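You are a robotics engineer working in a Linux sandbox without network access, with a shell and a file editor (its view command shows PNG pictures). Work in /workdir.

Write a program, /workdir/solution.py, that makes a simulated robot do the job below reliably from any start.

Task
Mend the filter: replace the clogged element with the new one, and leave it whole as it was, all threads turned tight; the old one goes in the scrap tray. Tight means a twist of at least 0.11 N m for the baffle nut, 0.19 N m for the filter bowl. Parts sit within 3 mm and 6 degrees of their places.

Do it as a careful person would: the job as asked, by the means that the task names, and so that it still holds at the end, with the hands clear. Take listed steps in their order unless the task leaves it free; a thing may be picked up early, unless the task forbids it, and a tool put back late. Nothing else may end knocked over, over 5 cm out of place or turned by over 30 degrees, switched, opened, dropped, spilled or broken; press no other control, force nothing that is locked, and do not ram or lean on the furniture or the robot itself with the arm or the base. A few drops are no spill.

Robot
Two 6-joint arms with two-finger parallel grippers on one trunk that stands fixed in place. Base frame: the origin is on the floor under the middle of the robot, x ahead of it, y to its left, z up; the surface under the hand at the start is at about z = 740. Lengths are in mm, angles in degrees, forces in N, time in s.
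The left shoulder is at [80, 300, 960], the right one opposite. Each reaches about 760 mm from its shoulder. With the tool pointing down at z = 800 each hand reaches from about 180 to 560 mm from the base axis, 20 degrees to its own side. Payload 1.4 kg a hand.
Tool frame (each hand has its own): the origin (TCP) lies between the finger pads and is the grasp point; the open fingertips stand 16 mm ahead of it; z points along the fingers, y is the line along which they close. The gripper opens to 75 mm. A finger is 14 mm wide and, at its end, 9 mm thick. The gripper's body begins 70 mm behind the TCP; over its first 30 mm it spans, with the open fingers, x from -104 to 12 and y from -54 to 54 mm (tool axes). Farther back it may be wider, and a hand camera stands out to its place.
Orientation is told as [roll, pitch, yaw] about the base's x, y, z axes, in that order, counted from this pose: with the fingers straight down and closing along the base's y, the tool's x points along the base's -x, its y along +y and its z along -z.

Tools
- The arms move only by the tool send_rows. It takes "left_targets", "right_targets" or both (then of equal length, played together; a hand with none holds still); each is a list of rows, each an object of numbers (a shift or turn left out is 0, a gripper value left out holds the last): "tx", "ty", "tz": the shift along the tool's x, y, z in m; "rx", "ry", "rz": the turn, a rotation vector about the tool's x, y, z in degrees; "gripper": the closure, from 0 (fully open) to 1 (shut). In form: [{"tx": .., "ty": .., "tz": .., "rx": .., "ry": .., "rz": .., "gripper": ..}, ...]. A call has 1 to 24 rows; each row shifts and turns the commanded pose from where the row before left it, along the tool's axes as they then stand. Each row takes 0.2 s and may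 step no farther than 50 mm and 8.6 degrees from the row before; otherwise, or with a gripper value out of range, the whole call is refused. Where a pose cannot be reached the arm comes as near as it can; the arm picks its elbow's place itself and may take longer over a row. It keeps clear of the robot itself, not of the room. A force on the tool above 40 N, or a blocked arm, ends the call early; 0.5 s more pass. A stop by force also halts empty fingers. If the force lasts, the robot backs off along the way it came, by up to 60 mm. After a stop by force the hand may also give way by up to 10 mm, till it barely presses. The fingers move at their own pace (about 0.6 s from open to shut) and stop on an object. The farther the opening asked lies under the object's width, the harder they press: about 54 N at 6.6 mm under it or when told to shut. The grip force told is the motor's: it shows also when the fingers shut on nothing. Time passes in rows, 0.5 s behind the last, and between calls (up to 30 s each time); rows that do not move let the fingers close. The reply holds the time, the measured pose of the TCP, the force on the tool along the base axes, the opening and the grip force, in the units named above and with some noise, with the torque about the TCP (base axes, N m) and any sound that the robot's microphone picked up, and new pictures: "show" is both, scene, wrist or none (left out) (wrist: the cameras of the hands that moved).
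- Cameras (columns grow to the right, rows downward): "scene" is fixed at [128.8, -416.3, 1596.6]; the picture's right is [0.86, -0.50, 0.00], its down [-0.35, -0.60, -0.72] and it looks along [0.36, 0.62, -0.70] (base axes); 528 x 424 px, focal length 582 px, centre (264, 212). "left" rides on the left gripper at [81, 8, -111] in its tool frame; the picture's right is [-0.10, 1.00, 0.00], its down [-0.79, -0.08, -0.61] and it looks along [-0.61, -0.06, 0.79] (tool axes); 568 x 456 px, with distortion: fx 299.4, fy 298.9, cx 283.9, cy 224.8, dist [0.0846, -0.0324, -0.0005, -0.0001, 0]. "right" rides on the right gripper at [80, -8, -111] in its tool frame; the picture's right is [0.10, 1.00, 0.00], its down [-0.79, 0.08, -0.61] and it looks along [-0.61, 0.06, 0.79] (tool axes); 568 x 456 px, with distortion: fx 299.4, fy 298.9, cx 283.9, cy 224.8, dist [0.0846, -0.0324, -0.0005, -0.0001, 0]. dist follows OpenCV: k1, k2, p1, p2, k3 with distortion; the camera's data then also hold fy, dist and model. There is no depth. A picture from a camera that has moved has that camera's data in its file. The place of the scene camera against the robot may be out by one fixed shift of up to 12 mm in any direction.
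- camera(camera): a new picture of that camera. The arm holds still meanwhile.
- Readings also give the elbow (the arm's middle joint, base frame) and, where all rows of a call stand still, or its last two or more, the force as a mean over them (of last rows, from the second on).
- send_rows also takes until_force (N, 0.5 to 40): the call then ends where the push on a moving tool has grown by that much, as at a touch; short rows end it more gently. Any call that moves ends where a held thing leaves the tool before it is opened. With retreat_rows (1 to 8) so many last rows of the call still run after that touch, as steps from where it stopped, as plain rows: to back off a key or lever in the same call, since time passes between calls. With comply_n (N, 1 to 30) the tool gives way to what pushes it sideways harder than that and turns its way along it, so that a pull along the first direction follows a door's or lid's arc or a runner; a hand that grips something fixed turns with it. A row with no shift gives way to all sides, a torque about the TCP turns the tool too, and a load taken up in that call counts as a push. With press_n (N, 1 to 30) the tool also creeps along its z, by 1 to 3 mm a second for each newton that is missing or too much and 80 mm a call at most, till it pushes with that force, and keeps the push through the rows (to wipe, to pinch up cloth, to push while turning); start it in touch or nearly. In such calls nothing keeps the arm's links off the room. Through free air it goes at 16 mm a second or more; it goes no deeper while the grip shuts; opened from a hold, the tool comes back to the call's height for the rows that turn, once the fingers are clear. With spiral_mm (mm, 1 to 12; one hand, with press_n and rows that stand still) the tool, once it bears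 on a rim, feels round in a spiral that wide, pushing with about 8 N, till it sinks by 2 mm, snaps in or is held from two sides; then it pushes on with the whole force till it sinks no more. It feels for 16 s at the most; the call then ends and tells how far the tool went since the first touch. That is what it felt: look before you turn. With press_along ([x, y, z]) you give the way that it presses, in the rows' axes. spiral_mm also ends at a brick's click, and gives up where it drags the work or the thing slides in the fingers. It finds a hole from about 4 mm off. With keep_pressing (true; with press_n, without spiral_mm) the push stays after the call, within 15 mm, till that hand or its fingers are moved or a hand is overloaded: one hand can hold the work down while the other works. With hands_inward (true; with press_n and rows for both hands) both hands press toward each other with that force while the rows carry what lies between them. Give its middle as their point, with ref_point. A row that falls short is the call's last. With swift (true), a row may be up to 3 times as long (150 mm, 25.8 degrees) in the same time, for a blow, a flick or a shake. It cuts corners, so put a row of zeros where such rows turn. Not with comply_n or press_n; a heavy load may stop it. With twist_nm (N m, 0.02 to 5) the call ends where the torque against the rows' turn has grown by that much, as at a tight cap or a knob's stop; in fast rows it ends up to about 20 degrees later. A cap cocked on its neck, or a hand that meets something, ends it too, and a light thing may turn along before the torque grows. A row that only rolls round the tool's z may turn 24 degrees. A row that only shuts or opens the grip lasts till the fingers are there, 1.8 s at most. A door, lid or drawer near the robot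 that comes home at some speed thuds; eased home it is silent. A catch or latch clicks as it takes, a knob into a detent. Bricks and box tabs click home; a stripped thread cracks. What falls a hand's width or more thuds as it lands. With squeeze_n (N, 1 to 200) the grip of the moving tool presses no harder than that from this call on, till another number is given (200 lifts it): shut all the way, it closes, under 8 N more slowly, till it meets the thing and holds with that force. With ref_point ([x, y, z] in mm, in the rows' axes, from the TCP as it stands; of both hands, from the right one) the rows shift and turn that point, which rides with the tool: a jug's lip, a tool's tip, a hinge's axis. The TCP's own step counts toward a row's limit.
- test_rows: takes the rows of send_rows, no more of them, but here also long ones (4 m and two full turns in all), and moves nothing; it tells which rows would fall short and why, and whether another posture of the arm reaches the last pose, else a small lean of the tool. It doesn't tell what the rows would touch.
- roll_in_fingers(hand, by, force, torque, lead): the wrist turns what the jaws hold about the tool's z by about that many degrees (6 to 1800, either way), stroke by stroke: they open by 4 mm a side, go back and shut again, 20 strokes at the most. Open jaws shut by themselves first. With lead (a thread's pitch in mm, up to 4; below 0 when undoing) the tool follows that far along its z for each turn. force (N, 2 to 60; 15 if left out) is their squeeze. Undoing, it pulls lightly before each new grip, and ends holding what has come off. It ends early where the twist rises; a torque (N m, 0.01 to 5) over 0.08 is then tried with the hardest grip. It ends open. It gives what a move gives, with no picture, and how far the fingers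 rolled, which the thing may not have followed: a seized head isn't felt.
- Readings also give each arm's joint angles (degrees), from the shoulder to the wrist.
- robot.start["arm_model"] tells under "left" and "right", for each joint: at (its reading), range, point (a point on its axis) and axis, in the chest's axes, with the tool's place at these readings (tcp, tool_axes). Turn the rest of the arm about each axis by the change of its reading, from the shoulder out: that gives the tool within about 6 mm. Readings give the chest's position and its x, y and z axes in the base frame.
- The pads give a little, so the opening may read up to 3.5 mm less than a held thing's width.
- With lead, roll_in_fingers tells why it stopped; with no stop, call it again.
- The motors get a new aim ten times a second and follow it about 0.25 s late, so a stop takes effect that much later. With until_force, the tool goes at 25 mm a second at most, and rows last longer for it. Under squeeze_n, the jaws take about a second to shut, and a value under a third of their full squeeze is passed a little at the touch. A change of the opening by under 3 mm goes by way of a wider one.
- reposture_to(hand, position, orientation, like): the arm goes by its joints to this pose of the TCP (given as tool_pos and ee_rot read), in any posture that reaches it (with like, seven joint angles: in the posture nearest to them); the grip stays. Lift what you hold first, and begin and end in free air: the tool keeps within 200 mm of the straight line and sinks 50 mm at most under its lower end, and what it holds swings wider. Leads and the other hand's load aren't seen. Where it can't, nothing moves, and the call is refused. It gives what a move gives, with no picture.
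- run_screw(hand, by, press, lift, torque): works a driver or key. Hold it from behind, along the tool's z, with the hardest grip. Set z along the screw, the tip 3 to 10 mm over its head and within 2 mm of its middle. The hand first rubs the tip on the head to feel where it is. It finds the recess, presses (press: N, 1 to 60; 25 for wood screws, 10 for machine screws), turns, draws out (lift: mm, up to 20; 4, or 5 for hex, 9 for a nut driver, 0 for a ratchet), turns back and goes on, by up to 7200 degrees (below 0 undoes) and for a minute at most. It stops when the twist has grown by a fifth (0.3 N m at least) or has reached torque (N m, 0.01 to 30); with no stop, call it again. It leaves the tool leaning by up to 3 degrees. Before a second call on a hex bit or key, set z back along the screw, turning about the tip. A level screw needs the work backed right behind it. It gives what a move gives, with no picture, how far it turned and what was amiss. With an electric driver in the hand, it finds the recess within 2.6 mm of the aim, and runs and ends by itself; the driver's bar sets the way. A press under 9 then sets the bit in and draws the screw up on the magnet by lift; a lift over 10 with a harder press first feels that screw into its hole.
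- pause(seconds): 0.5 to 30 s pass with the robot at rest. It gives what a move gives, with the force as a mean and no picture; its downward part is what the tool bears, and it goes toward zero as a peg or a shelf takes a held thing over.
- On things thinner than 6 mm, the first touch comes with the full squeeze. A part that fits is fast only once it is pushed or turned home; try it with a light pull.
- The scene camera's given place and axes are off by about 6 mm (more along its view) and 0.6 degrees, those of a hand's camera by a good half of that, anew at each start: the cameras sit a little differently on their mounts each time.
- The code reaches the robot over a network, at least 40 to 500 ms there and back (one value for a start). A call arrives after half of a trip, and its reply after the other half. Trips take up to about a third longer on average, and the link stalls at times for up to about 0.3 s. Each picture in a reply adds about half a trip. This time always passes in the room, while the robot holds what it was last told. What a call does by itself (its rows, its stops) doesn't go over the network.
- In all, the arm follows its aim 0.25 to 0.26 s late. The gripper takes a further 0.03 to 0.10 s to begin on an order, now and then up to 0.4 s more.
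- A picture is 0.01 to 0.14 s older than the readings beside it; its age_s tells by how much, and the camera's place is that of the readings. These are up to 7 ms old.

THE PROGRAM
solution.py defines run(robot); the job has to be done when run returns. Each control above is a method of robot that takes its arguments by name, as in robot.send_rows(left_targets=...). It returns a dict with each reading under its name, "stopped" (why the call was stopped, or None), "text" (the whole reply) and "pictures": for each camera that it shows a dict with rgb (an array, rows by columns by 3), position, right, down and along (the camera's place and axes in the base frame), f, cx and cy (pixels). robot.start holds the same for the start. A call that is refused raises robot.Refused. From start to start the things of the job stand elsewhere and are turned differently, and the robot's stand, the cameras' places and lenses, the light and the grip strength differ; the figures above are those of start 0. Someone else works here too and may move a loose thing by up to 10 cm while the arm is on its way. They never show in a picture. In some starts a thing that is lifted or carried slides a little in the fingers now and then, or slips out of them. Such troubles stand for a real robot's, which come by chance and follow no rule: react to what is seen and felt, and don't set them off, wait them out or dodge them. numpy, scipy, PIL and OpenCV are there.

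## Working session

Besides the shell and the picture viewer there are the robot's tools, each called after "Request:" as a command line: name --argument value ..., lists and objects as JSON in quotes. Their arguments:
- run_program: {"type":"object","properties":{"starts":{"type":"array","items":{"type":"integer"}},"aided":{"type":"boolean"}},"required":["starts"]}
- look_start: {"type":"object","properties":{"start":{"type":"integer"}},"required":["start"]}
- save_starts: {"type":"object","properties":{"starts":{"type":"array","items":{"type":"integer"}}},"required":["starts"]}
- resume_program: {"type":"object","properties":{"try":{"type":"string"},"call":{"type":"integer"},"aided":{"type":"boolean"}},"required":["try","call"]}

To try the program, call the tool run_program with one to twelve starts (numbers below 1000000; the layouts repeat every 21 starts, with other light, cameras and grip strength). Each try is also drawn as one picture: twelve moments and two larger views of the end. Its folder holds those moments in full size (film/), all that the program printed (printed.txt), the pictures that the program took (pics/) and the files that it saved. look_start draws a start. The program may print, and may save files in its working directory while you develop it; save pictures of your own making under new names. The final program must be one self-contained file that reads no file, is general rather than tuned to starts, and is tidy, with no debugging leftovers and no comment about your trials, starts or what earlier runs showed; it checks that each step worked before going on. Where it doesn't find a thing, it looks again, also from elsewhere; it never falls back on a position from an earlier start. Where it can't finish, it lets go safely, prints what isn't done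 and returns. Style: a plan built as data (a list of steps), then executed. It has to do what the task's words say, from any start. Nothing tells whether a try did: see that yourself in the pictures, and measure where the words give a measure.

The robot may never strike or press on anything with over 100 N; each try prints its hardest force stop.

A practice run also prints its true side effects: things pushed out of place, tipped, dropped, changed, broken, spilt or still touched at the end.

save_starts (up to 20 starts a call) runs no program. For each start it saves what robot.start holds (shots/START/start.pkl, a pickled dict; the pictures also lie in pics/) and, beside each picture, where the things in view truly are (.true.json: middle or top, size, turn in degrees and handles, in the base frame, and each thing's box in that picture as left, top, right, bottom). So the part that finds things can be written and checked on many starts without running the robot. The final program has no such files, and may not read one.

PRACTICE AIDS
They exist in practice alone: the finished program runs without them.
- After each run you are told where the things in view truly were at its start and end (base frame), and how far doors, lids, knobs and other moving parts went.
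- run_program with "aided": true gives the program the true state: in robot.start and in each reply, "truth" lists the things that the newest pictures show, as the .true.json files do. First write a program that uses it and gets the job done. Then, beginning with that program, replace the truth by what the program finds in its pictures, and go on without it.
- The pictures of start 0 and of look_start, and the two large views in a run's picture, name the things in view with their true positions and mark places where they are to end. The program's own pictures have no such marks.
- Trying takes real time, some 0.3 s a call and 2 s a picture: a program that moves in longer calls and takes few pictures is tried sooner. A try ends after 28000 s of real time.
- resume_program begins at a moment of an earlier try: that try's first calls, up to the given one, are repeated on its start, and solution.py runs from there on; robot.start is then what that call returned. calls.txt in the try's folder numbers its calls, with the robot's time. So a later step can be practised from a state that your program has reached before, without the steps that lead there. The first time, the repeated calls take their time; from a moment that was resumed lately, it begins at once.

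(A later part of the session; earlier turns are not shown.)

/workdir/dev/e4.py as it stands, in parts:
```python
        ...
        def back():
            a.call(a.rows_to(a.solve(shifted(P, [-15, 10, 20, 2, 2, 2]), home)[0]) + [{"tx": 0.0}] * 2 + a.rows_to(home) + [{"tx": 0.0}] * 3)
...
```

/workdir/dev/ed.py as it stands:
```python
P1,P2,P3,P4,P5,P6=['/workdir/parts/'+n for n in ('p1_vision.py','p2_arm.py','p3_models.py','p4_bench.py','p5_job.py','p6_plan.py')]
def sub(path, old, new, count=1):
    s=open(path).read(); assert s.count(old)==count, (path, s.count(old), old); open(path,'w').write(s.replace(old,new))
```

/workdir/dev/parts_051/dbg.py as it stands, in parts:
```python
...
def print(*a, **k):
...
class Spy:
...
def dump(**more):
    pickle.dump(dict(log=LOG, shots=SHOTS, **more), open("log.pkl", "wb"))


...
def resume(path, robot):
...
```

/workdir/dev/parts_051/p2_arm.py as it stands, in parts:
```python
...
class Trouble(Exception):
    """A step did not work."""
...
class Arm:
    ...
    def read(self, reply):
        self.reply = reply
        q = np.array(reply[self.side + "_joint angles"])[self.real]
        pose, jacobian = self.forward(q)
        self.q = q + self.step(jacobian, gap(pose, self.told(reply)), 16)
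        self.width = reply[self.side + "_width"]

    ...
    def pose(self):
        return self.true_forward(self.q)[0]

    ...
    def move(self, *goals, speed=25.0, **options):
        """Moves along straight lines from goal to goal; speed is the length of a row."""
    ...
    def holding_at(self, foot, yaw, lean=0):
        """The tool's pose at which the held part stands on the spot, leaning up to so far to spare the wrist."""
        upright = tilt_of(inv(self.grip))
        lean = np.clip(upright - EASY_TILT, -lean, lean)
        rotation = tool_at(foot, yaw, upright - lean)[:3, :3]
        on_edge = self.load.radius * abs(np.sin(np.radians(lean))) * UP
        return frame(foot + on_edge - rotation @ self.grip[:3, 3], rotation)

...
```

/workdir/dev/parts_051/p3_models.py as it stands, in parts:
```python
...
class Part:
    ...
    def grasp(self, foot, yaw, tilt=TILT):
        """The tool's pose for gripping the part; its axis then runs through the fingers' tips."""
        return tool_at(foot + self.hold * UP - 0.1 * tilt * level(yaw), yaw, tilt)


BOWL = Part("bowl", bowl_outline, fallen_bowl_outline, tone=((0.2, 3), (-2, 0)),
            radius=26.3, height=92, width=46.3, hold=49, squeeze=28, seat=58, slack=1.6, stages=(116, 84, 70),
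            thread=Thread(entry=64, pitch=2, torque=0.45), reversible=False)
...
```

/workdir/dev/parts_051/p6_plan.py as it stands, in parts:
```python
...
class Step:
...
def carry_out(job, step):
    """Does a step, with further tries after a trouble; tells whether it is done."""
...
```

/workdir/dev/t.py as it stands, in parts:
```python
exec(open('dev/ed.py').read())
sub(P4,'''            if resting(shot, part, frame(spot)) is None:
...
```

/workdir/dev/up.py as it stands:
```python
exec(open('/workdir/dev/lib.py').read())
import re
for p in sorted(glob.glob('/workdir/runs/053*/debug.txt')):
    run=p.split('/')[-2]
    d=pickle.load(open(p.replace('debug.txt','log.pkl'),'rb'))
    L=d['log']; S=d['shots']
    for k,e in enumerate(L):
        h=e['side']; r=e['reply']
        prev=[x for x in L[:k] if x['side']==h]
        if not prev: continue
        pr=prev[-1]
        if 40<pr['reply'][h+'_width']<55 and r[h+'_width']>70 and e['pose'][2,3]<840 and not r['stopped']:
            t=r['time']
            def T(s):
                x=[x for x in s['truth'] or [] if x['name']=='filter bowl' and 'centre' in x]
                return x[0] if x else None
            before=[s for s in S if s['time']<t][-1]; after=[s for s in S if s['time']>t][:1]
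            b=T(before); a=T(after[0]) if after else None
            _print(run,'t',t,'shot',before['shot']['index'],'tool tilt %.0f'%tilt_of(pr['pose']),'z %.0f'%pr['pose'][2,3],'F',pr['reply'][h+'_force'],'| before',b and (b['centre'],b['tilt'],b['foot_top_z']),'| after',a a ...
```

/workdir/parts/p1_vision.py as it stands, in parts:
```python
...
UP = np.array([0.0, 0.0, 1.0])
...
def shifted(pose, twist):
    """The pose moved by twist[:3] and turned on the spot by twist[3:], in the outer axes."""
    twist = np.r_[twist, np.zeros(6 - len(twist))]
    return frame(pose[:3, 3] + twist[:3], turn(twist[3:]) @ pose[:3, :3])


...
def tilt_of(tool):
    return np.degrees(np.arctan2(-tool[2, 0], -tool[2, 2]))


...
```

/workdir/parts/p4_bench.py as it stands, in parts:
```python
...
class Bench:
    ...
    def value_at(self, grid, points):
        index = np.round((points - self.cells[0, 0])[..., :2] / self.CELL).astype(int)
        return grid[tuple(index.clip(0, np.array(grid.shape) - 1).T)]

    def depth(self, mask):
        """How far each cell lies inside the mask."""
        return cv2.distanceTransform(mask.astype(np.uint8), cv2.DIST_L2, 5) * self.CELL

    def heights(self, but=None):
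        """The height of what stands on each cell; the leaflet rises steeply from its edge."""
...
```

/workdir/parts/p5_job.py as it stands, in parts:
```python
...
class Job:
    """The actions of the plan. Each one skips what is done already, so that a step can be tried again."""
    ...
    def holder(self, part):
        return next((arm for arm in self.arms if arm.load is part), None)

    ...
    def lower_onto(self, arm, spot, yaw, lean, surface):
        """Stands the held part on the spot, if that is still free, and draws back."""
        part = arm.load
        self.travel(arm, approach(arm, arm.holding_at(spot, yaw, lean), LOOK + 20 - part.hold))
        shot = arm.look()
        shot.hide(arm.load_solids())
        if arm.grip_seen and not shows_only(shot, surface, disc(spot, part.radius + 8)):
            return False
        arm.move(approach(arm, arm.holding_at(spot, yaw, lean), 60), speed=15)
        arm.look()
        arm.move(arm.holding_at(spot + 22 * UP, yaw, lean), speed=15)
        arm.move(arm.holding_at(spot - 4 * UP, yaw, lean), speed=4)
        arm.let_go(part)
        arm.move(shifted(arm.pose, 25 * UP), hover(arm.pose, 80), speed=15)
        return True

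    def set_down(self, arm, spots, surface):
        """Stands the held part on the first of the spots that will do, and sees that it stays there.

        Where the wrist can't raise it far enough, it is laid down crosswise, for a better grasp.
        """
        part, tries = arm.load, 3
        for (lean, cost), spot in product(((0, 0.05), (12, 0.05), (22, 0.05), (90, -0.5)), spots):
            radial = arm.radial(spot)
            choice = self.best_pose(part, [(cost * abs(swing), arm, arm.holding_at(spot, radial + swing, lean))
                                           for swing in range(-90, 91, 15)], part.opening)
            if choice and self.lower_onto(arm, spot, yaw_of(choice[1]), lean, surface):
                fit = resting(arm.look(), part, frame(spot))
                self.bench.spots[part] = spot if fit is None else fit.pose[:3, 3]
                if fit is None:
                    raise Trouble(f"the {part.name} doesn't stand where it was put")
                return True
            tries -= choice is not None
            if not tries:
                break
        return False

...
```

Request:
run_program --starts '[0,2,3,4,5,6,7,11,12,15,17,18]' --aided true

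```text
start 0: the program ran to its end; ended at 655 s after 292 calls; force stops 0; side effects: filter bowl is still touched; picture: runs/054_start0/film.png
truly, at the start (base frame, mm): element middle [517.0, 20.0, 756.0], turned -23.0 degrees; baffle nut middle [498.0, 120.0, 842.0], turned -90.0 degrees; filter bowl middle [498.0, 120.0, 844.0], turned -90.0 degrees; clogged element middle [498.0, 120.0, 820.0], turned -90.0 degrees; scrap tray top [528.0, 320.0, 744.0], turned -90.0 degrees; scrap tray middle [528.0, 320.0, 757.0], turned -90.0 degrees; feed cylinder middle [498.0, -533.0, 754.0], turned -90.0 degrees; leaflet middle [718.0, 111.0, 873.0], turned -91.0 degrees; light sensor middle [652.0, -555.0, 761.0], turned -90.0 degrees; pusher middle [588.0, -597.0, 752.0], turned -90.0 degrees
truly, at the end (base frame, mm): element middle [517.0, 20.0, 756.0], turned -23.0 degrees; baffle nut middle [498.0, 120.0, 842.0], turned -90.0 degrees; filter bowl middle [433.0, -171.0, 798.0], turned -67.0 degrees; clogged element middle [498.0, 120.0, 820.0], turned -90.0 degrees; scrap tray top [528.0, 320.0, 744.0], turned -90.0 degrees; feed cylinder middle [498.0, -533.0, 754.0], turned -90.0 degrees; light sensor middle [652.0, -490.0, 761.0], turned -90.0 degrees; leaflet middle [718.0, 111.0, 873.0], turned -91.0 degrees; light sensor middle [652.0, -555.0, 761.0], turned -90.0 degrees
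The bowl is set aside at [480.74 -80.62 740.47] ([478.0, -77.0, 786.0], 0)
The bowl is in the hand left 28
The bowl is let go at [ 460. -110.] tilt 72 -> ([457.0, -66.0, 765.0], 94)
Trouble at 'fetch': the bowl doesn't stand where it was put.
The bowl is in the hand left 28
The bowl is let go at [ 465. -110.] tilt 72 -> ([435.0, -78.0, 765.0], 94)
The bowl is in the hand left 37
The bowl is let go at [455. -80.] tilt 72 -> ([413.0, -62.0, 765.0], 94)
Trouble at 'fetch': the bowl doesn't stand where it was put.
Trouble at 'fetch': the bowl has been moved.
The bowl is in the hand left 28
The bowl is let go at [435. -55.] tilt 72 -> ([396.0, -68.0, 765.0], 94)
Trouble at 'fetch': the bowl doesn't stand where it was put.

start 2: the program ran to its end; ended at 598 s after 244 calls; force stops 0; side effects: filter bowl is still touched; picture: runs/054_start2/film.png
truly, at the start (base frame, mm): element middle [556.0, -30.0, 756.0], turned -156.0 degrees; baffle nut middle [498.0, 120.0, 842.0], turned -90.0 degrees; filter bowl middle [498.0, 120.0, 844.0], turned -90.0 degrees; clogged element middle [498.0, 120.0, 820.0], turned -90.0 degrees; scrap tray top [528.0, 320.0, 744.0], turned -90.0 degrees; scrap tray middle [528.0, 320.0, 757.0], turned -90.0 degrees; feed cylinder middle [498.0, -533.0, 754.0], turned -90.0 degrees; pusher middle [588.0, -597.0, 752.0], turned -90.0 degrees
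truly, at the end (base frame, mm): element middle [556.0, -30.0, 756.0], turned -156.0 degrees; baffle nut middle [498.0, 120.0, 842.0], turned -90.0 degrees; filter bowl middle [388.0, 253.0, 809.0], turned 98.0 degrees; clogged element middle [498.0, 120.0, 820.0], turned -90.0 degrees; scrap tray top [528.0, 320.0, 744.0], turned -90.0 degrees; scrap tray middle [528.0, 320.0, 757.0], turned -90.0 degrees; feed cylinder middle [498.0, -533.0, 754.0], turned -90.0 degrees
The bowl is set aside at [457.28 -95.45 741.37] ([457.0, -91.0, 786.0], 0)
The bowl is in the hand left 28
The bowl is let go at [445. -45.] tilt 72 -> ([402.0, -43.0, 765.0], 94)
Trouble at 'fetch': the bowl doesn't stand where it was put.
The bowl is in the hand left 37
The laying failed the left arm stopped: stopped in row 20 (left hand): the held thing left the tool; the commanded pose is now the measured one
Trouble at 'fetch': the bowl doesn't stand where it was put.
The bowl is in the hand left 28
The bowl is let go at [ 445. -120.] tilt 72 -> ([451.0, -78.0, 765.0], 94)
Trouble at 'fetch': the bowl doesn't stand where it was put.

start 3: the program ran to its end; ended at 722 s after 275 calls; force stops 0; side effects: none; picture: runs/054_start3/film.png
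truly, at the start (base frame, mm): element middle [283.0, -1.0, 756.0], turned -79.0 degrees; baffle nut middle [437.0, -55.0, 842.0], turned -135.0 degrees; filter bowl middle [437.0, -55.0, 844.0], turned -135.0 degrees; scrap tray top [600.0, 65.0, 744.0], turned -135.0 degrees; leaflet middle [600.0, -344.0, 873.0], turned -143.0 degrees; scrap tray middle [600.0, 65.0, 757.0], turned -135.0 degrees
truly, at the end (base frame, mm): element middle [283.0, -1.0, 756.0], turned -79.0 degrees; baffle nut middle [437.0, -55.0, 842.0], turned -135.0 degrees; filter bowl middle [435.0, -180.0, 765.0], turned -173.0 degrees; clogged element middle [437.0, -55.0, 820.0], turned -135.0 degrees; scrap tray top [600.0, 65.0, 744.0], turned -135.0 degrees; leaflet middle [600.0, -344.0, 873.0], turned -143.0 degrees; scrap tray middle [600.0, 65.0, 757.0], turned -135.0 degrees
The bowl is set aside at [ 341.67 -191.94  741.18] ([340.0, -188.0, 786.0], 0)
The bowl is in the hand left 29
The bowl is let go at [ 345. -200.] tilt 72 -> ([322.0, -162.0, 765.0], 94)
The bowl is in the hand right 29
The bowl is let go at [ 425. -225.] tilt -22 -> ([437.0, -200.0, 765.0], 94)
Trouble at 'fetch': the bowl doesn't stand where it was put.
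Trouble at 'fetch': the bowl doesn't stand where it was put.
Trouble at 'fetch': the bowl doesn't stand where it was put.
Trouble at 'fetch': the bowl doesn't stand where it was put.
Trouble at 'fetch': the bowl doesn't stand where it was put.

start 4: the program ran to its end; ended at 615 s after 275 calls; force stops 0; side effects: filter bowl is still touched; picture: runs/054_start4/film.png
truly, at the start (base frame, mm): element middle [571.0, 8.0, 756.0], turned 30.0 degrees; baffle nut middle [498.0, 120.0, 842.0], turned -90.0 degrees; filter bowl middle [498.0, 120.0, 844.0], turned -90.0 degrees; clogged element middle [498.0, 120.0, 820.0], turned -90.0 degrees; scrap tray top [528.0, 320.0, 744.0], turned -90.0 degrees; scrap tray middle [528.0, 320.0, 757.0], turned -90.0 degrees; feed cylinder middle [498.0, -533.0, 754.0], turned -90.0 degrees; light sensor middle [652.0, -555.0, 761.0], turned -90.0 degrees; pusher middle [588.0, -597.0, 752.0], turned -90.0 degrees
truly, at the end (base frame, mm): element middle [571.0, 8.0, 756.0], turned 30.0 degrees; baffle nut middle [498.0, 120.0, 842.0], turned -90.0 degrees; filter bowl middle [473.0, -124.0, 797.0], turned -74.0 degrees; clogged element middle [498.0, 120.0, 820.0], turned -90.0 degrees; scrap tray top [528.0, 320.0, 744.0], turned -90.0 degrees; leaflet middle [789.0, 52.0, 873.0], turned -90.0 degrees; feed cylinder middle [498.0, -533.0, 754.0], turned -90.0 degrees; light sensor middle [652.0, -490.0, 761.0], turned -90.0 degrees; scrap tray middle [528.0, 320.0, 757.0], turned -90.0 degrees
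The bowl is set aside at [480.71 -68.04 741.98] ([481.0, -62.0, 786.0], 0)
The bowl is in the hand left 29
The bowl is let go at [465. -50.] tilt 72 -> ([445.0, -14.0, 765.0], 94)
Trouble at 'fetch': the bowl doesn't stand where it was put.
The bowl is in the hand left 29
The bowl is let go at [ 475. -100.] tilt 72 -> ([438.0, -77.0, 765.0], 94)
The bowl is in the hand left 38
The bowl is let go at [450. -80.] tilt 72 -> ([408.0, -71.0, 765.0], 94)
The bowl is in the hand left 37
The bowl is let go at [490. -70.] tilt 72 -> ([451.0, -39.0, 765.0], 94)

start 5: the program ran to its end; ended at 639 s after 296 calls; force stops 0; side effects: filter bowl is still touched; picture: runs/054_start5/film.png
truly, at the start (base frame, mm): element middle [533.0, -249.0, 756.0], turned -97.0 degrees; baffle nut middle [498.0, 20.0, 842.0], turned -90.0 degrees; filter bowl middle [498.0, 20.0, 844.0], turned -90.0 degrees; clogged element middle [498.0, 20.0, 820.0], turned -90.0 degrees; scrap tray top [528.0, 220.0, 744.0], turned -90.0 degrees; scrap tray middle [528.0, 220.0, 757.0], turned -90.0 degrees; feed cylinder middle [498.0, -633.0, 754.0], turned -90.0 degrees; light sensor middle [652.0, -590.0, 761.0], turned -90.0 degrees; light sensor middle [652.0, -655.0, 761.0], turned -90.0 degrees
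truly, at the end (base frame, mm): element middle [533.0, -249.0, 756.0], turned -97.0 degrees; baffle nut middle [498.0, 20.0, 842.0], turned -90.0 degrees; filter bowl middle [432.0, -120.0, 797.0], turned -105.0 degrees; clogged element middle [498.0, 20.0, 820.0], turned -90.0 degrees; scrap tray top [535.0, 220.0, 744.0], turned -86.0 degrees; scrap tray middle [535.0, 220.0, 757.0], turned -86.0 degrees; leaflet middle [795.0, -73.0, 873.0], turned -92.0 degrees
The bowl is set aside at [ 434.29 -122.19  739.65] ([421.0, -125.0, 786.0], 0)
The bowl is in the hand left 30
The laying failed the left arm stopped: stopped in row 18 (left hand): the held thing left the tool; the commanded pose is now the measured one
Trouble at 'fetch': the bowl doesn't stand where it was put.
The bowl is in the hand left 29
The bowl is let go at [395. 155.] tilt 72 -> ([380.0, 193.0, 765.0], 94)
Trouble at 'fetch': the bowl doesn't stand where it was put.
The bowl is in the hand left 30
The bowl is let go at [395. 155.] tilt -22 -> ([427.0, 163.0, 765.0], 94)
Trouble at 'fetch': the bowl doesn't stand where it was put.
The bowl is in the hand left 28
The bowl is let go at [420. 175.] tilt 72 -> ([384.0, 160.0, 765.0], 94)
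Trouble at 'fetch': the bowl doesn't stand where it was put.

start 6: the program ran to its end; ended at 647 s after 280 calls; force stops 0; side effects: filter bowl is still touched; picture: runs/054_start6/film.png
truly, at the start (base frame, mm): element middle [401.0, -158.0, 756.0], turned 10.0 degrees; baffle nut middle [437.0, -55.0, 842.0], turned -135.0 degrees; filter bowl middle [437.0, -55.0, 844.0], turned -135.0 degrees; clogged element middle [437.0, -55.0, 820.0], turned -135.0 degrees; scrap tray top [600.0, 65.0, 744.0], turned -135.0 degrees; leaflet middle [566.0, -350.0, 873.0], turned -134.0 degrees; scrap tray middle [600.0, 65.0, 757.0], turned -135.0 degrees; light sensor middle [115.0, -595.0, 761.0], turned -135.0 degrees
truly, at the end (base frame, mm): element middle [401.0, -158.0, 756.0], turned 10.0 degrees; baffle nut middle [437.0, -55.0, 842.0], turned -135.0 degrees; filter bowl middle [370.0, -300.0, 810.0], turned -63.0 degrees; clogged element middle [437.0, -55.0, 820.0], turned -135.0 degrees; scrap tray top [600.0, 65.0, 744.0], turned -135.0 degrees; leaflet middle [566.0, -350.0, 873.0], turned -134.0 degrees; light sensor middle [115.0, -595.0, 761.0], turned -135.0 degrees; scrap tray middle [600.0, 65.0, 757.0], turned -135.0 degrees; feed cylinder middle [-24.0, -517.0, 754.0], turned -135.0 degrees
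The bowl is set aside at [457.91 108.3  738.64] ([463.0, 114.0, 786.0], 0)
The bowl is in the hand left 29
The bowl is let go at [455. 105.] tilt 72 -> ([454.0, 146.0, 765.0], 94)
Trouble at 'fetch': the bowl doesn't stand where it was put.
The bowl is in the hand left 29
The bowl is let go at [485. 100.] tilt 72 -> ([454.0, 94.0, 765.0], 94)
Trouble at 'fetch': the bowl doesn't stand where it was put.
The bowl is in the hand left 28
The bowl is let go at [485. 100.] tilt 72 -> ([463.0, 75.0, 765.0], 94)
Trouble at 'fetch': the bowl doesn't stand where it was put.
The bowl is in the hand right 30
The bowl is let go at [ 385. -280.] tilt 72 -> ([366.0, -265.0, 765.0], 94)
Trouble at 'fetch': the bowl doesn't stand where it was put.

start 7: the program ran to its end; ended at 684 s after 303 calls; force stops 0; side effects: filter bowl is still touched; picture: runs/054_start7/film.png
truly, at the start (base frame, mm): element middle [448.0, -176.0, 756.0], turned -10.0 degrees; baffle nut middle [498.0, 70.0, 842.0], turned -90.0 degrees; filter bowl middle [498.0, 70.0, 844.0], turned -90.0 degrees; clogged element middle [498.0, 70.0, 820.0], turned -90.0 degrees; scrap tray top [528.0, 270.0, 744.0], turned -90.0 degrees; scrap tray middle [528.0, 270.0, 757.0], turned -90.0 degrees; feed cylinder middle [498.0, -583.0, 754.0], turned -90.0 degrees; light sensor middle [652.0, -605.0, 761.0], turned -90.0 degrees; pusher middle [588.0, -647.0, 752.0], turned -90.0 degrees
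truly, at the end (base frame, mm): element middle [448.0, -176.0, 756.0], turned -10.0 degrees; baffle nut middle [498.0, 70.0, 842.0], turned -90.0 degrees; filter bowl middle [414.0, 219.0, 809.0], turned 155.0 degrees; clogged element middle [498.0, 70.0, 820.0], turned -90.0 degrees; scrap tray top [527.0, 270.0, 744.0], turned -90.0 degrees; scrap tray middle [527.0, 270.0, 757.0], turned -90.0 degrees; feed cylinder middle [498.0, -583.0, 754.0], turned -90.0 degrees; leaflet middle [811.0, 15.0, 873.0], turned -102.0 degrees
The bowl is set aside at [638.59 166.85 739.55] ([636.0, 162.0, 786.0], 0)
The bowl is in the hand left 29
The bowl is let go at [655. 330.] tilt 72 -> ([625.0, 285.0, 772.0], 79)
The bowl is in the hand left 30
The bowl is let go at [420. 235.] tilt 72 -> ([394.0, 263.0, 765.0], 94)
Trouble at 'fetch': the bowl doesn't stand where it was put.
The bowl is in the hand left 29
The laying failed the left arm stopped: stopped in row 11 (left hand): the held thing left the tool; the commanded pose is now the measured one
The bowl is in the hand left 29
The bowl is let go at [415. 220.] tilt 72 -> ([386.0, 186.0, 765.0], 94)
The bowl is in the hand left 29
The laying failed the left arm stopped: stopped in row 10 (left hand): the held thing left the tool; the commanded pose is now the measured one
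Trouble at 'fetch': the bowl doesn't stand where it was put.

start 11: the program ran to its end; ended at 992 s after 379 calls; force stops 0; side effects: filter bowl is still touched; picture: runs/054_start11/film.png
truly, at the start (base frame, mm): element middle [319.0, -92.0, 756.0], turned -153.0 degrees; baffle nut middle [437.0, -55.0, 842.0], turned -135.0 degrees; filter bowl middle [437.0, -55.0, 844.0], turned -135.0 degrees; clogged element middle [437.0, -55.0, 820.0], turned -135.0 degrees; scrap tray top [600.0, 65.0, 744.0], turned -135.0 degrees; scrap tray middle [600.0, 65.0, 757.0], turned -135.0 degrees; leaflet middle [639.0, -252.0, 873.0], turned -155.0 degrees
truly, at the end (base frame, mm): element middle [314.0, -95.0, 756.0], turned -151.0 degrees; baffle nut middle [437.0, -55.0, 842.0], turned -135.0 degrees; filter bowl middle [459.0, 118.0, 805.0], turned 178.0 degrees; clogged element middle [437.0, -55.0, 820.0], turned -135.0 degrees; scrap tray top [600.0, 65.0, 744.0], turned -135.0 degrees; scrap tray middle [600.0, 65.0, 757.0], turned -135.0 degrees; leaflet middle [639.0, -263.0, 873.0], turned -152.0 degrees
The bowl is set aside at [ 346.48 -195.36  742.16] ([346.0, -189.0, 786.0], 0)
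The bowl is in the hand left 30
The bowl is let go at [ 345. -200.] tilt 72 -> ([330.0, -159.0, 765.0], 94)
The bowl is in the hand left 30
The bowl is let go at [455. 115.] tilt 72 -> ([420.0, 105.0, 765.0], 94)
Trouble at 'fetch': a pose is out of the right arm's reach.
Trouble at 'fetch': the bowl doesn't stand where it was put.
The bowl is in the hand right 29
The bowl is let go at [ 350. -245.] tilt -22 -> ([371.0, -214.0, 765.0], 94)
Trouble at 'fetch': the bowl doesn't stand where it was put.
The bowl is in the hand left 29
The bowl is let go at [455. 115.] tilt -22 -> ([490.0, 137.0, 765.0], 94)
Trouble at 'fetch': the bowl doesn't stand where it was put.
Trouble at 'fetch': the right arm stopped: stopped in row 9 (right hand): the held thing left the tool; the commanded pose is now the measured one.
Trouble at 'fetch': the bowl doesn't stand where it was put.
Trouble at 'fetch': the bowl doesn't stand where it was put.

start 12: the program ran to its end; ended at 652 s after 277 calls; force stops 0; side effects: filter bowl is still touched; picture: runs/054_start12/film.png
truly, at the start (base frame, mm): element middle [337.0, -112.0, 756.0], turned -57.0 degrees; baffle nut middle [437.0, -55.0, 842.0], turned -135.0 degrees; filter bowl middle [437.0, -55.0, 844.0], turned -135.0 degrees; scrap tray top [600.0, 65.0, 744.0], turned -135.0 degrees; leaflet middle [574.0, -286.0, 873.0], turned -120.0 degrees; scrap tray middle [600.0, 65.0, 757.0], turned -135.0 degrees; light sensor middle [115.0, -595.0, 761.0], turned -135.0 degrees
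truly, at the end (base frame, mm): element middle [337.0, -112.0, 756.0], turned -57.0 degrees; baffle nut middle [437.0, -55.0, 842.0], turned -135.0 degrees; filter bowl middle [389.0, -230.0, 809.0], turned -47.0 degrees; clogged element middle [437.0, -55.0, 820.0], turned -135.0 degrees; scrap tray top [600.0, 65.0, 744.0], turned -135.0 degrees; leaflet middle [574.0, -286.0, 873.0], turned -120.0 degrees; scrap tray middle [600.0, 65.0, 757.0], turned -135.0 degrees
The bowl is set aside at [ 319.81 -216.21  741.95] ([319.0, -214.0, 786.0], 0)
The bowl is in the hand left 29
The bowl is let go at [480. 115.] tilt 72 -> ([436.0, 123.0, 765.0], 94)
Trouble at 'fetch': the bowl doesn't stand where it was put.
The bowl is in the hand left 30
The bowl is let go at [460. 115.] tilt 72 -> ([439.0, 154.0, 765.0], 94)
Trouble at 'fetch': the bowl doesn't stand where it was put.
The bowl is in the hand left 29
The bowl is let go at [ 350. -220.] tilt 72 -> ([315.0, -195.0, 765.0], 94)
The bowl is in the hand right 27
The bowl is let go at [ 355. -260.] tilt -22 -> ([369.0, -234.0, 765.0], 94)

start 15: the program ran to its end; ended at 662 s after 291 calls; force stops 0; side effects: filter bowl is still touched; picture: runs/054_start15/film.png
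truly, at the start (base frame, mm): element middle [321.0, -110.0, 756.0], turned -51.0 degrees; baffle nut middle [437.0, -55.0, 842.0], turned -135.0 degrees; filter bowl middle [437.0, -55.0, 844.0], turned -135.0 degrees; clogged element middle [437.0, -55.0, 820.0], turned -135.0 degrees; scrap tray top [600.0, 65.0, 744.0], turned -135.0 degrees; leaflet middle [676.0, -250.0, 873.0], turned -145.0 degrees; scrap tray middle [600.0, 65.0, 757.0], turned -135.0 degrees
truly, at the end (base frame, mm): element middle [321.0, -110.0, 756.0], turned -51.0 degrees; baffle nut middle [437.0, -55.0, 842.0], turned -135.0 degrees; filter bowl middle [372.0, -254.0, 809.0], turned -26.0 degrees; clogged element middle [437.0, -55.0, 820.0], turned -135.0 degrees; scrap tray top [600.0, 65.0, 744.0], turned -135.0 degrees; leaflet middle [676.0, -250.0, 873.0], turned -145.0 degrees; scrap tray middle [600.0, 65.0, 757.0], turned -135.0 degrees
The bowl is set aside at [ 317.23 -213.57  742.29] ([331.0, -206.0, 786.0], 0)
The bowl is in the hand left 30
The bowl is let go at [465. 105.] tilt 72 -> ([424.0, 124.0, 765.0], 94)
Trouble at 'fetch': the left arm stopped: stopped in row 5 (left hand): the held thing left the tool; the commanded pose is now the measured one.
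Trouble at 'fetch': the bowl doesn't stand where it was put.
The bowl is in the hand left 29
The bowl is let go at [485. 100.] tilt 72 -> ([441.0, 102.0, 765.0], 94)
Trouble at 'fetch': the bowl doesn't stand where it was put.
The bowl is in the hand left 29
The laying failed the left arm stopped: stopped in row 9 (left hand): the held thing left the tool; the commanded pose is now the measured one
Trouble at 'fetch': the bowl doesn't stand where it was put.
Trouble at 'fetch': the bowl doesn't stand where it was put.

start 17: the program ran to its end; ended at 679 s after 311 calls; force stops 0; side effects: filter bowl is still touched; picture: runs/054_start17/film.png
truly, at the start (base frame, mm): element middle [401.0, 47.0, 756.0], turned -3.0 degrees; baffle nut middle [498.0, 70.0, 842.0], turned -90.0 degrees; filter bowl middle [498.0, 70.0, 844.0], turned -90.0 degrees; clogged element middle [498.0, 70.0, 820.0], turned -90.0 degrees; scrap tray top [528.0, 270.0, 744.0], turned -90.0 degrees; scrap tray middle [528.0, 270.0, 757.0], turned -90.0 degrees; feed cylinder middle [498.0, -583.0, 754.0], turned -90.0 degrees; light sensor middle [652.0, -540.0, 761.0], turned -90.0 degrees; light sensor middle [652.0, -605.0, 761.0], turned -90.0 degrees; pusher middle [588.0, -647.0, 752.0], turned -90.0 degrees; leaflet middle [777.0, 83.0, 873.0], turned -87.0 degrees
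truly, at the end (base frame, mm): element middle [401.0, 47.0, 756.0], turned -3.0 degrees; baffle nut middle [498.0, 70.0, 842.0], turned -90.0 degrees; filter bowl middle [479.0, -100.0, 801.0], turned 81.0 degrees; clogged element middle [498.0, 70.0, 820.0], turned -90.0 degrees; leaflet middle [777.0, 83.0, 873.0], turned -87.0 degrees; scrap tray middle [528.0, 270.0, 757.0], turned -90.0 degrees; feed cylinder middle [498.0, -583.0, 754.0], turned -90.0 degrees
The bowl is set aside at [ 459.63 -101.09  740.67] ([464.0, -94.0, 786.0], 0)
The bowl is in the hand left 29
The bowl is let go at [ 440. -100.] tilt 72 -> ([402.0, -101.0, 765.0], 94)
Trouble at 'fetch': the bowl doesn't stand where it was put.
The bowl is in the hand left 28
The bowl is let go at [ 440. -100.] tilt 72 -> ([411.0, -75.0, 765.0], 94)
The bowl is in the hand left 29
The bowl is let go at [ 445. -130.] tilt 72 -> ([441.0, -92.0, 765.0], 94)
Trouble at 'fetch': the bowl doesn't stand where it was put.
Trouble at 'fetch': the bowl doesn't stand where it was put.

start 18: the program ran to its end; ended at 737 s after 305 calls; force stops 0; side effects: filter bowl is still touched; picture: runs/054_start18/film.png
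truly, at the start (base frame, mm): element middle [470.0, -116.0, 756.0], turned 8.0 degrees; baffle nut middle [437.0, -55.0, 842.0], turned -135.0 degrees; filter bowl middle [437.0, -55.0, 844.0], turned -135.0 degrees; scrap tray top [600.0, 65.0, 744.0], turned -135.0 degrees; leaflet middle [563.0, -318.0, 873.0], turned -134.0 degrees; scrap tray middle [600.0, 65.0, 757.0], turned -135.0 degrees; light sensor middle [115.0, -595.0, 761.0], turned -135.0 degrees
truly, at the end (base frame, mm): element middle [470.0, -116.0, 756.0], turned 8.0 degrees; baffle nut middle [437.0, -55.0, 842.0], turned -135.0 degrees; filter bowl middle [381.0, -247.0, 811.0], turned -130.0 degrees; clogged element middle [437.0, -55.0, 820.0], turned -135.0 degrees; scrap tray top [600.0, 65.0, 744.0], turned -135.0 degrees; leaflet middle [563.0, -318.0, 873.0], turned -134.0 degrees; scrap tray middle [600.0, 65.0, 757.0], turned -135.0 degrees; light sensor middle [115.0, -595.0, 761.0], turned -135.0 degrees
The bowl is set aside at [ 336.21 -196.02  739.78] ([340.0, -190.0, 786.0], 0)
The bowl is in the hand left 30
The laying failed the left arm stopped: stopped in row 17 (left hand): the held thing left the tool; the commanded pose is now the measured one
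The bowl is in the hand right 29
The laying failed the right arm stopped: stopped in row 10 (right hand): the held thing left the tool; the commanded pose is now the measured one
Trouble at 'fetch': the bowl doesn't stand where it was put.
The bowl is in the hand right 28
The bowl is let go at [ 365. -225.] tilt -22 -> ([395.0, -202.0, 765.0], 94)
Trouble at 'fetch': the bowl doesn't stand where it was put.
Trouble at 'fetch': the bowl doesn't stand where it was put.
```

```bash
cd /workdir; sed -i "s/runs\/053\*/runs\/054*/" dev/up.py; python3 dev/up.py | grep -v "tool tilt 2[0-9]\|tool tilt 3[0-3] " | sed 's/054_start//; s/\.0\b//g' | cut -c1-170
```

```text
0 t 298.9 shot 28 tool tilt -46 z 799 F [-3.3, 2.2, 3.1] | before ([368, 21, 839], 26, [782, 897]) | after ([360, 17, 786], 0)
0 t 337 shot 34 tool tilt 70 z 836 F [-0.8, 1.4, 0.9] | before ([357, 20, 805], 1, [758, 852]) | after ([435, -78, 765], 94)
0 t 392.5 shot 41 tool tilt 54 z 784 F [-1.5, -0.7, 1.7] | before ([473, -145, 847], 6, [797, 896]) | after ([485, -138, 786], 0)
0 t 433.3 shot 47 tool tilt 70 z 839 F [-1.5, 1.6, 0] | before ([481, -134, 793], 2, [746, 841]) | after ([413, -62, 765], 94)
0 t 494 shot 54 tool tilt -49 z 793 F [-2.1, 3.3, 4.3] | before ([359, 16, 837], 13, [785, 889]) | after ([360, 20, 786], 0)
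0 t 553 shot 63 tool tilt 70 z 839 F [-0.6, -0.2, -0.5] | before ([386, -17, 805], 1, [758, 851]) | after ([396, -68, 765], 94)
0 t 614.6 shot 70 tool tilt -50 z 805 F [-3.8, -2.7, 7.5] | before ([441, -176, 828], 15, [776, 880]) | after ([436, -176, 786], 0)
11 t 253.9 shot 22 tool tilt 70 z 835 F [-0.8, 1.6, -0.1] | before ([343, -186, 799], 2, [752, 847]) | after ([330, -159, 765], 94)
11 t 312.7 shot 29 tool tilt 57 z 798 F [-2.4, -1.9, 5.8] | before ([341, -216, 841], 6, [792, 890]) | after ([347, -204, 786], 0)
11 t 442.2 shot 45 tool tilt -51 z 796 F [-2.4, -0.6, 5.8] | before ([356, -330, 834], 14, [781, 888]) | after ([351, -329, 786], 0)
11 t 489.3 shot 51 tool tilt -22 z 830 F [-1.9, -1.7, -1.4] | before ([350, -329, 812], 1, [765, 858]) | after ([371, -214, 765], 94)
11 t 550 shot 58 tool tilt 60 z 788 F [-3.4, -2.2, 6.7] | before ([357, -209, 845], 21, [792, 899]) | after ([353, -207, 786], 0)
11 t 606.2 shot 64 tool tilt -22 z 830 F [-3.3, 0.1, -1] | before ([349, -203, 797], 2, [750, 844]) | after ([490, 137, 765], 94)
11 t 678.3 shot 71 tool tilt 52 z 800 F [-0.9, 0.8, 3.3] | before ([349, -200, 834], 29, [779, 889]) | after ([384, -246, 765], 93)
11 t 954.8 shot 94 tool tilt -49 z 794 F [0.8, 0.7, 1.9] | before ([463, 116, 837], 14, [783, 890]) | after ([464, 117, 786], 0)
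12 t 240.9 shot 22 tool tilt 70 z 839 F [-1.1, -0.8, 0.4] | before ([315, -209, 799], 2, [752, 846]) | after ([436, 123, 765], 94)
12 t 296.8 shot 29 tool tilt -48 z 790 F [-2.4, 0.1, 1.3] | before ([459, 147, 837], 14, [785, 889]) | after ([459, 146, 786], 0)
12 t 403 shot 42 tool tilt -48 z 792 F [-2.1, 1.4, 3.5] | before ([428, 115, 837], 14, [785, 889]) | after ([428, 114, 786], 0)
12 t 445.5 shot 48 tool tilt 70 z 839 F [-0.2, 1.8, -0.1] | before ([424, 116, 807], 1, [761, 854]) | after ([315, -195, 765], 94)
12 t 518.2 shot 55 tool tilt 56 z 789 F [-3.3, 0, 6] | before ([391, -236, 844], 17, [791, 898]) | after ([392, -233, 786], 0)
12 t 556.8 shot 61 tool tilt -22 z 831 F [-1.3, -1.9, -0.3] | before ([389, -233, 809], 1, [763, 855]) | after ([369, -234, 765], 94)
12 t 616.6 shot 68 tool tilt 54 z 784 F [0.1, 0.6, 0.5] | before ([392, -229, 852], 16, [798, 906]) | after ([392, -229, 786], 0)
15 t 212.3 shot 20 tool tilt 69 z 839 F [-0.7, 0.6, 0.5] | before ([328, -201, 799], 2, [753, 846]) | after ([424, 124, 765], 94)
15 t 317.8 shot 33 tool tilt -49 z 792 F [-3.1, 1.9, 2.9] | before ([423, 118, 835], 14, [783, 886]) | after ([422, 116, 786], 0)
15 t 412.9 shot 46 tool tilt -48 z 788 F [-3.3, 2.2, 3.8] | before ([421, 118, 835], 14, [783, 886]) | after ([422, 117, 786], 0)
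15 t 545.4 shot 61 tool tilt 12 z 778 F [-0.7, -0.2, 4.5] | before ([439, 80, 825], 86, [785, 865]) | after ([434, 77, 765], 94)
15 t 626.5 shot 69 tool tilt -48 z 831 F [-2.5, -3.5, 4.4] | before ([373, -269, 848], 35, [789, 907]) | after ([375, -254, 786], 0)
17 t 205.2 shot 21 tool tilt 70 z 839 F [0.3, -0.6, 0.5] | before ([460, -91, 799], 2, [752, 846]) | after ([402, -101, 765], 94)
17 t 257.7 shot 28 tool tilt -48 z 796 F [-4.3, 0, 3.6] | before ([481, -195, 835], 13, [782, 888]) | after ([481, -193, 786], 0)
17 t 307.2 shot 36 tool tilt 46 z 791 F [-3.6, 1.2, 4.2] | before ([453, -92, 834], 3, [786, 882]) | after ([466, -100, 786], 0)
17 t 349.4 shot 42 tool tilt 70 z 836 F [-1.2, 1.5, 0.7] | before ([463, -97, 798], 2, [751, 845]) | after ([411, -75, 765], 94)
17 t 401.2 shot 49 tool tilt 59 z 788 F [-3.6, -1.7, 4.8] | before ([470, -112, 836], 5, [787, 885]) | after ([483, -106, 786], 0)
17 t 505.3 shot 62 tool tilt 52 z 794 F [-3.4, -2.7, 3.3] | before ([488, -104, 840], 30, [783, 897]) | after ([545, -79, 765], 94)
17 t 647.8 shot 78 tool tilt 54 z 793 F [-3, -1.2, 6.3] | before ([482, -104, 842], 20, [786, 897]) | after ([483, -103, 786], 0)
18 t 314.8 shot 35 tool tilt 58 z 786 F [-4.2, -2.1, 5.5] | before ([375, -257, 841], 4, [793, 890]) | after ([383, -245, 786], 0)
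18 t 452.9 shot 50 tool tilt -57 z 799 F [-2.1, 0.4, 3.8] | before ([369, -235, 844], 34, [786, 903]) | after ([364, -217, 786], 0)
18 t 496.1 shot 56 tool tilt -22 z 830 F [-2.8, -1.4, -0.8] | before ([363, -218, 811], 1, [764, 857]) | after ([395, -202, 765], 94)
18 t 562.7 shot 63 tool tilt 51 z 787 F [-1.6, -2, 4.3] | before ([390, -242, 846], 30, [789, 903]) | after ([433, -220, 765], 94)
18 t 646.9 shot 71 tool tilt 12 z 780 F [-0.1, -0.2, 0.3] | before ([387, -205, 833], 79, [793, 874]) | after ([383, -198, 765], 94)
18 t 709 shot 79 tool tilt 61 z 789 F [-2.7, -2.2, 6.5] | before ([385, -249, 846], 20, [792, 900]) | after ([383, -247, 786], 0)
2 t 283.7 shot 28 tool tilt -47 z 795 F [-2.1, -0.6, 3.6] | before ([461, -163, 837], 14, [783, 891]) | after ([460, -163, 786], 0)
2 t 428.9 shot 43 tool tilt -46 z 798 F [-3.2, -0.7, 4.6] | before ([394, 271, 843], 37, [787, 899]) | after ([392, 253, 786], 0)
2 t 481.5 shot 49 tool tilt 71 z 839 F [-0.2, -0.5, -0.5] | before ([391, 253, 811], 0, [764, 857]) | after ([451, -78, 765], 94)
2 t 561.9 shot 56 tool tilt -46 z 796 F [-2.2, 0.7, 2.9] | before ([392, 271, 846], 37, [790, 902]) | after ([390, 252, 786], 0)
3 t 210.6 shot 22 tool tilt 69 z 835 F [-0.7, 1, -0.4] | before ([337, -183, 797], 2, [750, 844]) | after ([322, -162, 765], 94)
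3 t 262.8 shot 29 tool tilt 57 z 792 F [-4.4, -1, 6.8] | before ([432, -223, 833], 6, [783, 882]) | after ([455, -218, 786], 0)
3 t 298.5 shot 35 tool tilt -22 z 829 F [-1.7, -1.2, -1.1] | before ([452, -218, 808], 1, [762, 854]) | after ([437, -200, 765], 94)
3 t 366.6 shot 42 tool tilt 53 z 802 F [0.1, 0.9, 2.4] | before ([448, -223, 837], 30, [782, 893]) | after ([498, -214, 765], 94)
3 t 456.2 shot 50 tool tilt 12 z 775 F [-0.3, -0.3, 3.8] | before ([440, -185, 826], 86, [790, 861]) | after ([438, -178, 765], 94)
3 t 545.2 shot 58 tool tilt 12 z 777 F [-1.3, -0.3, 5.5] | before ([439, -186, 824], 87, [790, 859]) | after ([437, -180, 765], 94)
3 t 633.5 shot 66 tool tilt 12 z 778 F [-1, 0.4, 5.1] | before ([440, -183, 824], 87, [790, 858]) | after ([436, -179, 765], 94)
3 t 719.6 shot 74 tool tilt 12 z 777 F [-0.7, 0.9, 6.6] | before ([438, -184, 824], 87, [790, 858]) | after ([435, -180, 765], 94)
4 t 212.5 shot 21 tool tilt 69 z 838 F [-1.4, 1.1, 0.8] | before ([477, -59, 801], 2, [754, 848]) | after ([445, -14, 765], 94)
4 t 274.7 shot 28 tool tilt -51 z 802 F [-3.3, 2.3, 4.4] | before ([355, 21, 834], 14, [781, 888]) | after ([358, 26, 786], 0)
4 t 312.7 shot 34 tool tilt 69 z 836 F [-1.4, 1.4, 0.2] | before ([355, 27, 808], 1, [761, 854]) | after ([438, -77, 765], 94)
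4 t 372.8 shot 41 tool tilt 45 z 791 F [-2, -2, 5.8] | before ([480, -131, 849], 16, [794, 903]) | after ([482, -132, 786], 0)
4 t 411.7 shot 47 tool tilt 70 z 839 F [-1.6, 1.2, -0.7] | before ([479, -128, 798], 1, [751, 845]) | after ([408, -71, 765], 94)
4 t 475.5 shot 54 tool tilt -50 z 789 F [-3.6, -1.9, 3.4] | before ([452, -180, 837], 13, [786, 888]) | after ([451, -180, 786], 0)
4 t 518.3 shot 60 tool tilt 70 z 837 F [-1.8, 0.1, 0.1] | before ([447, -176, 795], 2, [748, 842]) | after ([451, -39, 765], 94)
4 t 581.7 shot 67 tool tilt 46 z 792 F [-2.7, -0.8, 5.5] | before ([477, -125, 847], 19, [793, 900]) | after ([477, -128, 786], 0)
5 t 302.4 shot 30 tool tilt -48 z 793 F [-3, 0.7, 3] | before ([415, 168, 837], 14, [784, 890]) | after ([419, 170, 786], 0)
5 t 340.7 shot 36 tool tilt 71 z 840 F [0.3, 0.9, 0.1] | before ([414, 171, 808], 1, [761, 854]) | after ([380, 193, 765], 94)
5 t 392.6 shot 43 tool tilt -49 z 790 F [-3.1, 1.3, 3.2] | before ([419, 176, 839], 13, [786, 892]) | after ([420, 172, 786], 0)
5 t 430.5 shot 49 tool tilt -22 z 828 F [-3.3, 0.3, -0.2] | before ([417, 173, 808], 0, [762, 854]) | after ([427, 163, 765], 94)
5 t 496.6 shot 56 tool tilt 59 z 798 F [-2.9, 1.7, 4.9] | before ([428, -130, 836], 30, [778, 895]) | after ([427, -126, 786], 0)
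5 t 602.1 shot 69 tool tilt -47 z 786 F [-1.2, -2, 0.8] | before ([432, -127, 846], 13, [793, 899]) | after ([436, -124, 786], 0)
6 t 288.8 shot 28 tool tilt -47 z 792 F [-2.5, 0.6, 2.5] | before ([459, 108, 838], 14, [787, 889]) | after ([458, 105, 786], 0)
6 t 382.5 shot 41 tool tilt -47 z 790 F [-3.6, 0.4, 2.3] | before ([460, 107, 837], 14, [785, 889]) | after ([460, 106, 786], 0)
6 t 427.2 shot 47 tool tilt 70 z 839 F [0, -0.7, 0.8] | before ([457, 109, 805], 2, [758, 852]) | after ([463, 75, 765], 94)
6 t 484.1 shot 54 tool tilt -49 z 794 F [-3.6, 2.5, 7.2] | before ([351, -336, 828], 17, [775, 881]) | after ([353, -336, 786], 0)
6 t 531 shot 60 tool tilt 70 z 838 F [0, 0.3, 0.6] | before ([351, -336, 809], 0, [762, 855]) | after ([366, -265, 765], 94)
6 t 606.6 shot 67 tool tilt -47 z 799 F [-0.9, 1.4, 4.7] | before ([372, -317, 844], 35, [785, 903]) | after ([375, -300, 786], 0)
7 t 223.8 shot 21 tool tilt 70 z 836 F [-0.9, -0.6, 0.7] | before ([630, 165, 796], 2, [749, 843]) | after ([625, 285, 772], 79)
7 t 304.4 shot 28 tool tilt -45 z 815 F [-4.2, -1.7, 10.5] | before ([412, 218, 848], 15, [796, 900]) | after ([410, 209, 786], 0)
7 t 395.2 shot 41 tool tilt -49 z 790 F [-2.3, 0.5, 3.2] | before ([414, 217, 838], 14, [786, 890]) | after ([416, 216, 786], 0)
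7 t 477.6 shot 54 tool tilt 70 z 840 F [-0.7, -1, 0.6] | before ([404, 198, 807], 1, [761, 854]) | after ([386, 186, 765], 94)
7 t 530.8 shot 61 tool tilt 59 z 790 F [-2.9, 0.8, 5.6] | before ([395, 226, 837], 6, [789, 886]) | after ([417, 221, 786], 0)
7 t 649.4 shot 76 tool tilt -47 z 798 F [-1.4, -1.7, 2.7] | before ([422, 236, 843], 36, [788, 898]) | after ([417, 220, 786], 0)
```

```bash
cd /workdir; s=3; n=$(grep -n "The bowl is let go" runs/054_start$s/debug.txt | tail -1 | cut -d: -f1); tail -n +$n runs/054_start$s/debug.txt | grep "found\|best_pose\|Trouble\|would" | cut -c1-210
```

```text
    found bowl at [ 442.55 -201.14  740.75] axis [0.56 0.83 0.  ]
    best_pose right merit 188.6 at [ 443.56 -199.64  773.81] yaw 56 tilt -15
    best_pose right merit -25.0 at [ 455.66 -225.22  802.34] yaw 11 tilt 52
Trouble at 'fetch': the bowl doesn't stand where it was put.
    found bowl at [ 504.21 -212.61  741.03] axis [0.98 0.2  0.  ]
    best_pose right merit 244.7 at [ 503.61 -212.73  774.3 ] yaw 11 tilt 5
    best_pose right merit -70.0 at [ 446.95 -183.02  777.28] yaw 101 tilt 12
Trouble at 'fetch': the bowl doesn't stand where it was put.
    found bowl at [ 441.16 -178.38  740.92] axis [-0.2   0.98  0.  ]
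    best_pose right merit 249.5 at [ 441.28 -178.98  774.2 ] yaw 101 tilt 5
    best_pose right merit -70.0 at [ 447.15 -181.53  778.2 ] yaw 101 tilt 12
Trouble at 'fetch': the bowl doesn't stand where it was put.
    found bowl at [ 439.96 -179.74  740.52] axis [-0.19  0.98  0.  ]
    best_pose right merit 248.5 at [ 440.08 -180.34  773.79] yaw 101 tilt 5
    best_pose right merit -70.0 at [ 447.34 -181.12  779.61] yaw 101 tilt 12
Trouble at 'fetch': the bowl doesn't stand where it was put.
    found bowl at [ 439.55 -179.03  740.67] axis [-0.2   0.98  0.  ]
    best_pose right merit 249.5 at [ 439.67 -179.62  773.94] yaw 102 tilt 5
    best_pose right merit -70.0 at [ 445.36 -182.44  778.78] yaw 101 tilt 12
Trouble at 'fetch': the bowl doesn't stand where it was put.
```

```bash
cd /workdir; python3 - <<'E'
exec(open('dev/ed.py').read())
sub(P5,'''        """Stands the held part on the spot, if that is still free, and draws back."""''','''        """Stands the held part on the spot, if that is still free, and draws back.

        A part that leans is eased upright over the edge on which it lands.
        """''')
sub(P5,'''        arm.move(arm.holding_at(spot + 22 * UP, yaw, lean), speed=15)
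        arm.move(arm.holding_at(spot - 4 * UP, yaw, lean), speed=4)
''','''        above = arm.holding_at(spot + 22 * UP, yaw, lean)
        top = (above @ arm.grip)[:3, 2]
        arm.move(above, speed=15)
        arm.move(shifted(above, -26 * UP - 0.6 * part.height * top[2] ** 2 * top * [1, 1, 0]), speed=4)
''')
sub(P5,'''        Where the wrist can't raise it far enough, it is laid down crosswise, for a better grasp.
        """
        part, tries = arm.load, 3
        for (lean, cost), spot in product(((0, 0.05), (12, 0.05), (22, 0.05), (90, -0.5)), spots):
            radial = arm.radial(spot)
''','''        Where the wrist can't raise it far enough, it is laid down crosswise in the open, for a better grasp.
        """
        part, bench, tries = arm.load, self.bench, 3
        room = bench.depth(bench.heights(part) < 20).clip(0, 130)
        roomy = sorted(spots, key=lambda spot: -bench.value_at(room, spot))
        for lean, spot in (*product((0, 12, 22), spots), *product([90], roomy)):
            radial, cost = arm.radial(spot), -0.5 if lean == 90 else 0.05
''')
sub(P5,'''                self.bench.spots[part] = spot if fit is None else fit.pose[:3, 3]
                if fit is None:
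                    raise Trouble(f"the {part.name} doesn't stand''','''                bench.spots[part] = spot if fit is None else fit.pose[:3, 3]
                if fit is None:
                    raise Trouble(f"the {part.name} doesn't stand''')
E
grep -n "CHECKPOINT\|The bowl\|Trouble" runs/054_start3/debug.txt | tail -14; grep -n "CHECKPOINT\|The bowl\|Trouble" runs/054_start18/debug.txt | tail -8;  grep -n "CHECKPOINT\|The bowl\|Trouble" runs/054_start17/debug.txt | tail -8
cat > dev/e17.py <<'E'


def run(robot):
    import glob
    robot = Spy(robot)
    t = robot.start["time"]
    try:
        for path in ("054_start3/cp_99_fetch_%s.pkl" % CP3,):
            job = resume(path, robot)
        for k in range(1):
            print("The result:", carry_out(job, Step("fetch", (Job.fetch,), (BOWL,))), job.holder(BOWL) and round(tilt_of(inv(job.holder(BOWL).grip))))
    finally:
        dump()
E
head -3 runs/054_start3/calls.txt
```

```text
149:The bowl is let go at [ 345. -200.] tilt 72 -> ([322.0, -162.0, 765.0], 94)
151:CHECKPOINT 99_fetch_94 call 94
210:The bowl is in the hand right 29
214:The bowl is let go at [ 425. -225.] tilt -22 -> ([437.0, -200.0, 765.0], 94)
216:CHECKPOINT 99_fetch_140 call 140
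251:Trouble at 'fetch': the bowl doesn't stand where it was put.
255:CHECKPOINT 99_fetch_167 call 167
301:Trouble at 'fetch': the bowl doesn't stand where it was put.
305:CHECKPOINT 99_fetch_196 call 196
344:Trouble at 'fetch': the bowl doesn't stand where it was put.
348:CHECKPOINT 99_fetch_224 call 224
391:Trouble at 'fetch': the bowl doesn't stand where it was put.
395:CHECKPOINT 99_fetch_252 call 252
434:Trouble at 'fetch': the bowl doesn't stand where it was put.
327:CHECKPOINT 99_fetch_193 call 193
349:The bowl is in the hand right 28
353:The bowl is let go at [ 365. -225.] tilt -22 -> ([395.0, -202.0, 765.0], 94)
355:CHECKPOINT 99_fetch_213 call 213
396:Trouble at 'fetch': the bowl doesn't stand where it was put.
400:CHECKPOINT 99_fetch_240 call 240
448:Trouble at 'fetch': the bowl doesn't stand where it was put.
452:CHECKPOINT 99_fetch_266 call 266
245:CHECKPOINT 99_fetch_165 call 165
305:The bowl is in the hand left 29
309:The bowl is let go at [ 445. -130.] tilt 72 -> ([441.0, -92.0, 765.0], 94)
311:CHECKPOINT 99_fetch_212 call 212
351:Trouble at 'fetch': the bowl doesn't stand where it was put.
355:CHECKPOINT 99_fetch_242 call 242
399:Trouble at 'fetch': the bowl doesn't stand where it was put.
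403:CHECKPOINT 99_fetch_269 call 269
1 0.8 s reposture_to
2 2.7 s send_rows
3 5.3 s send_rows
```

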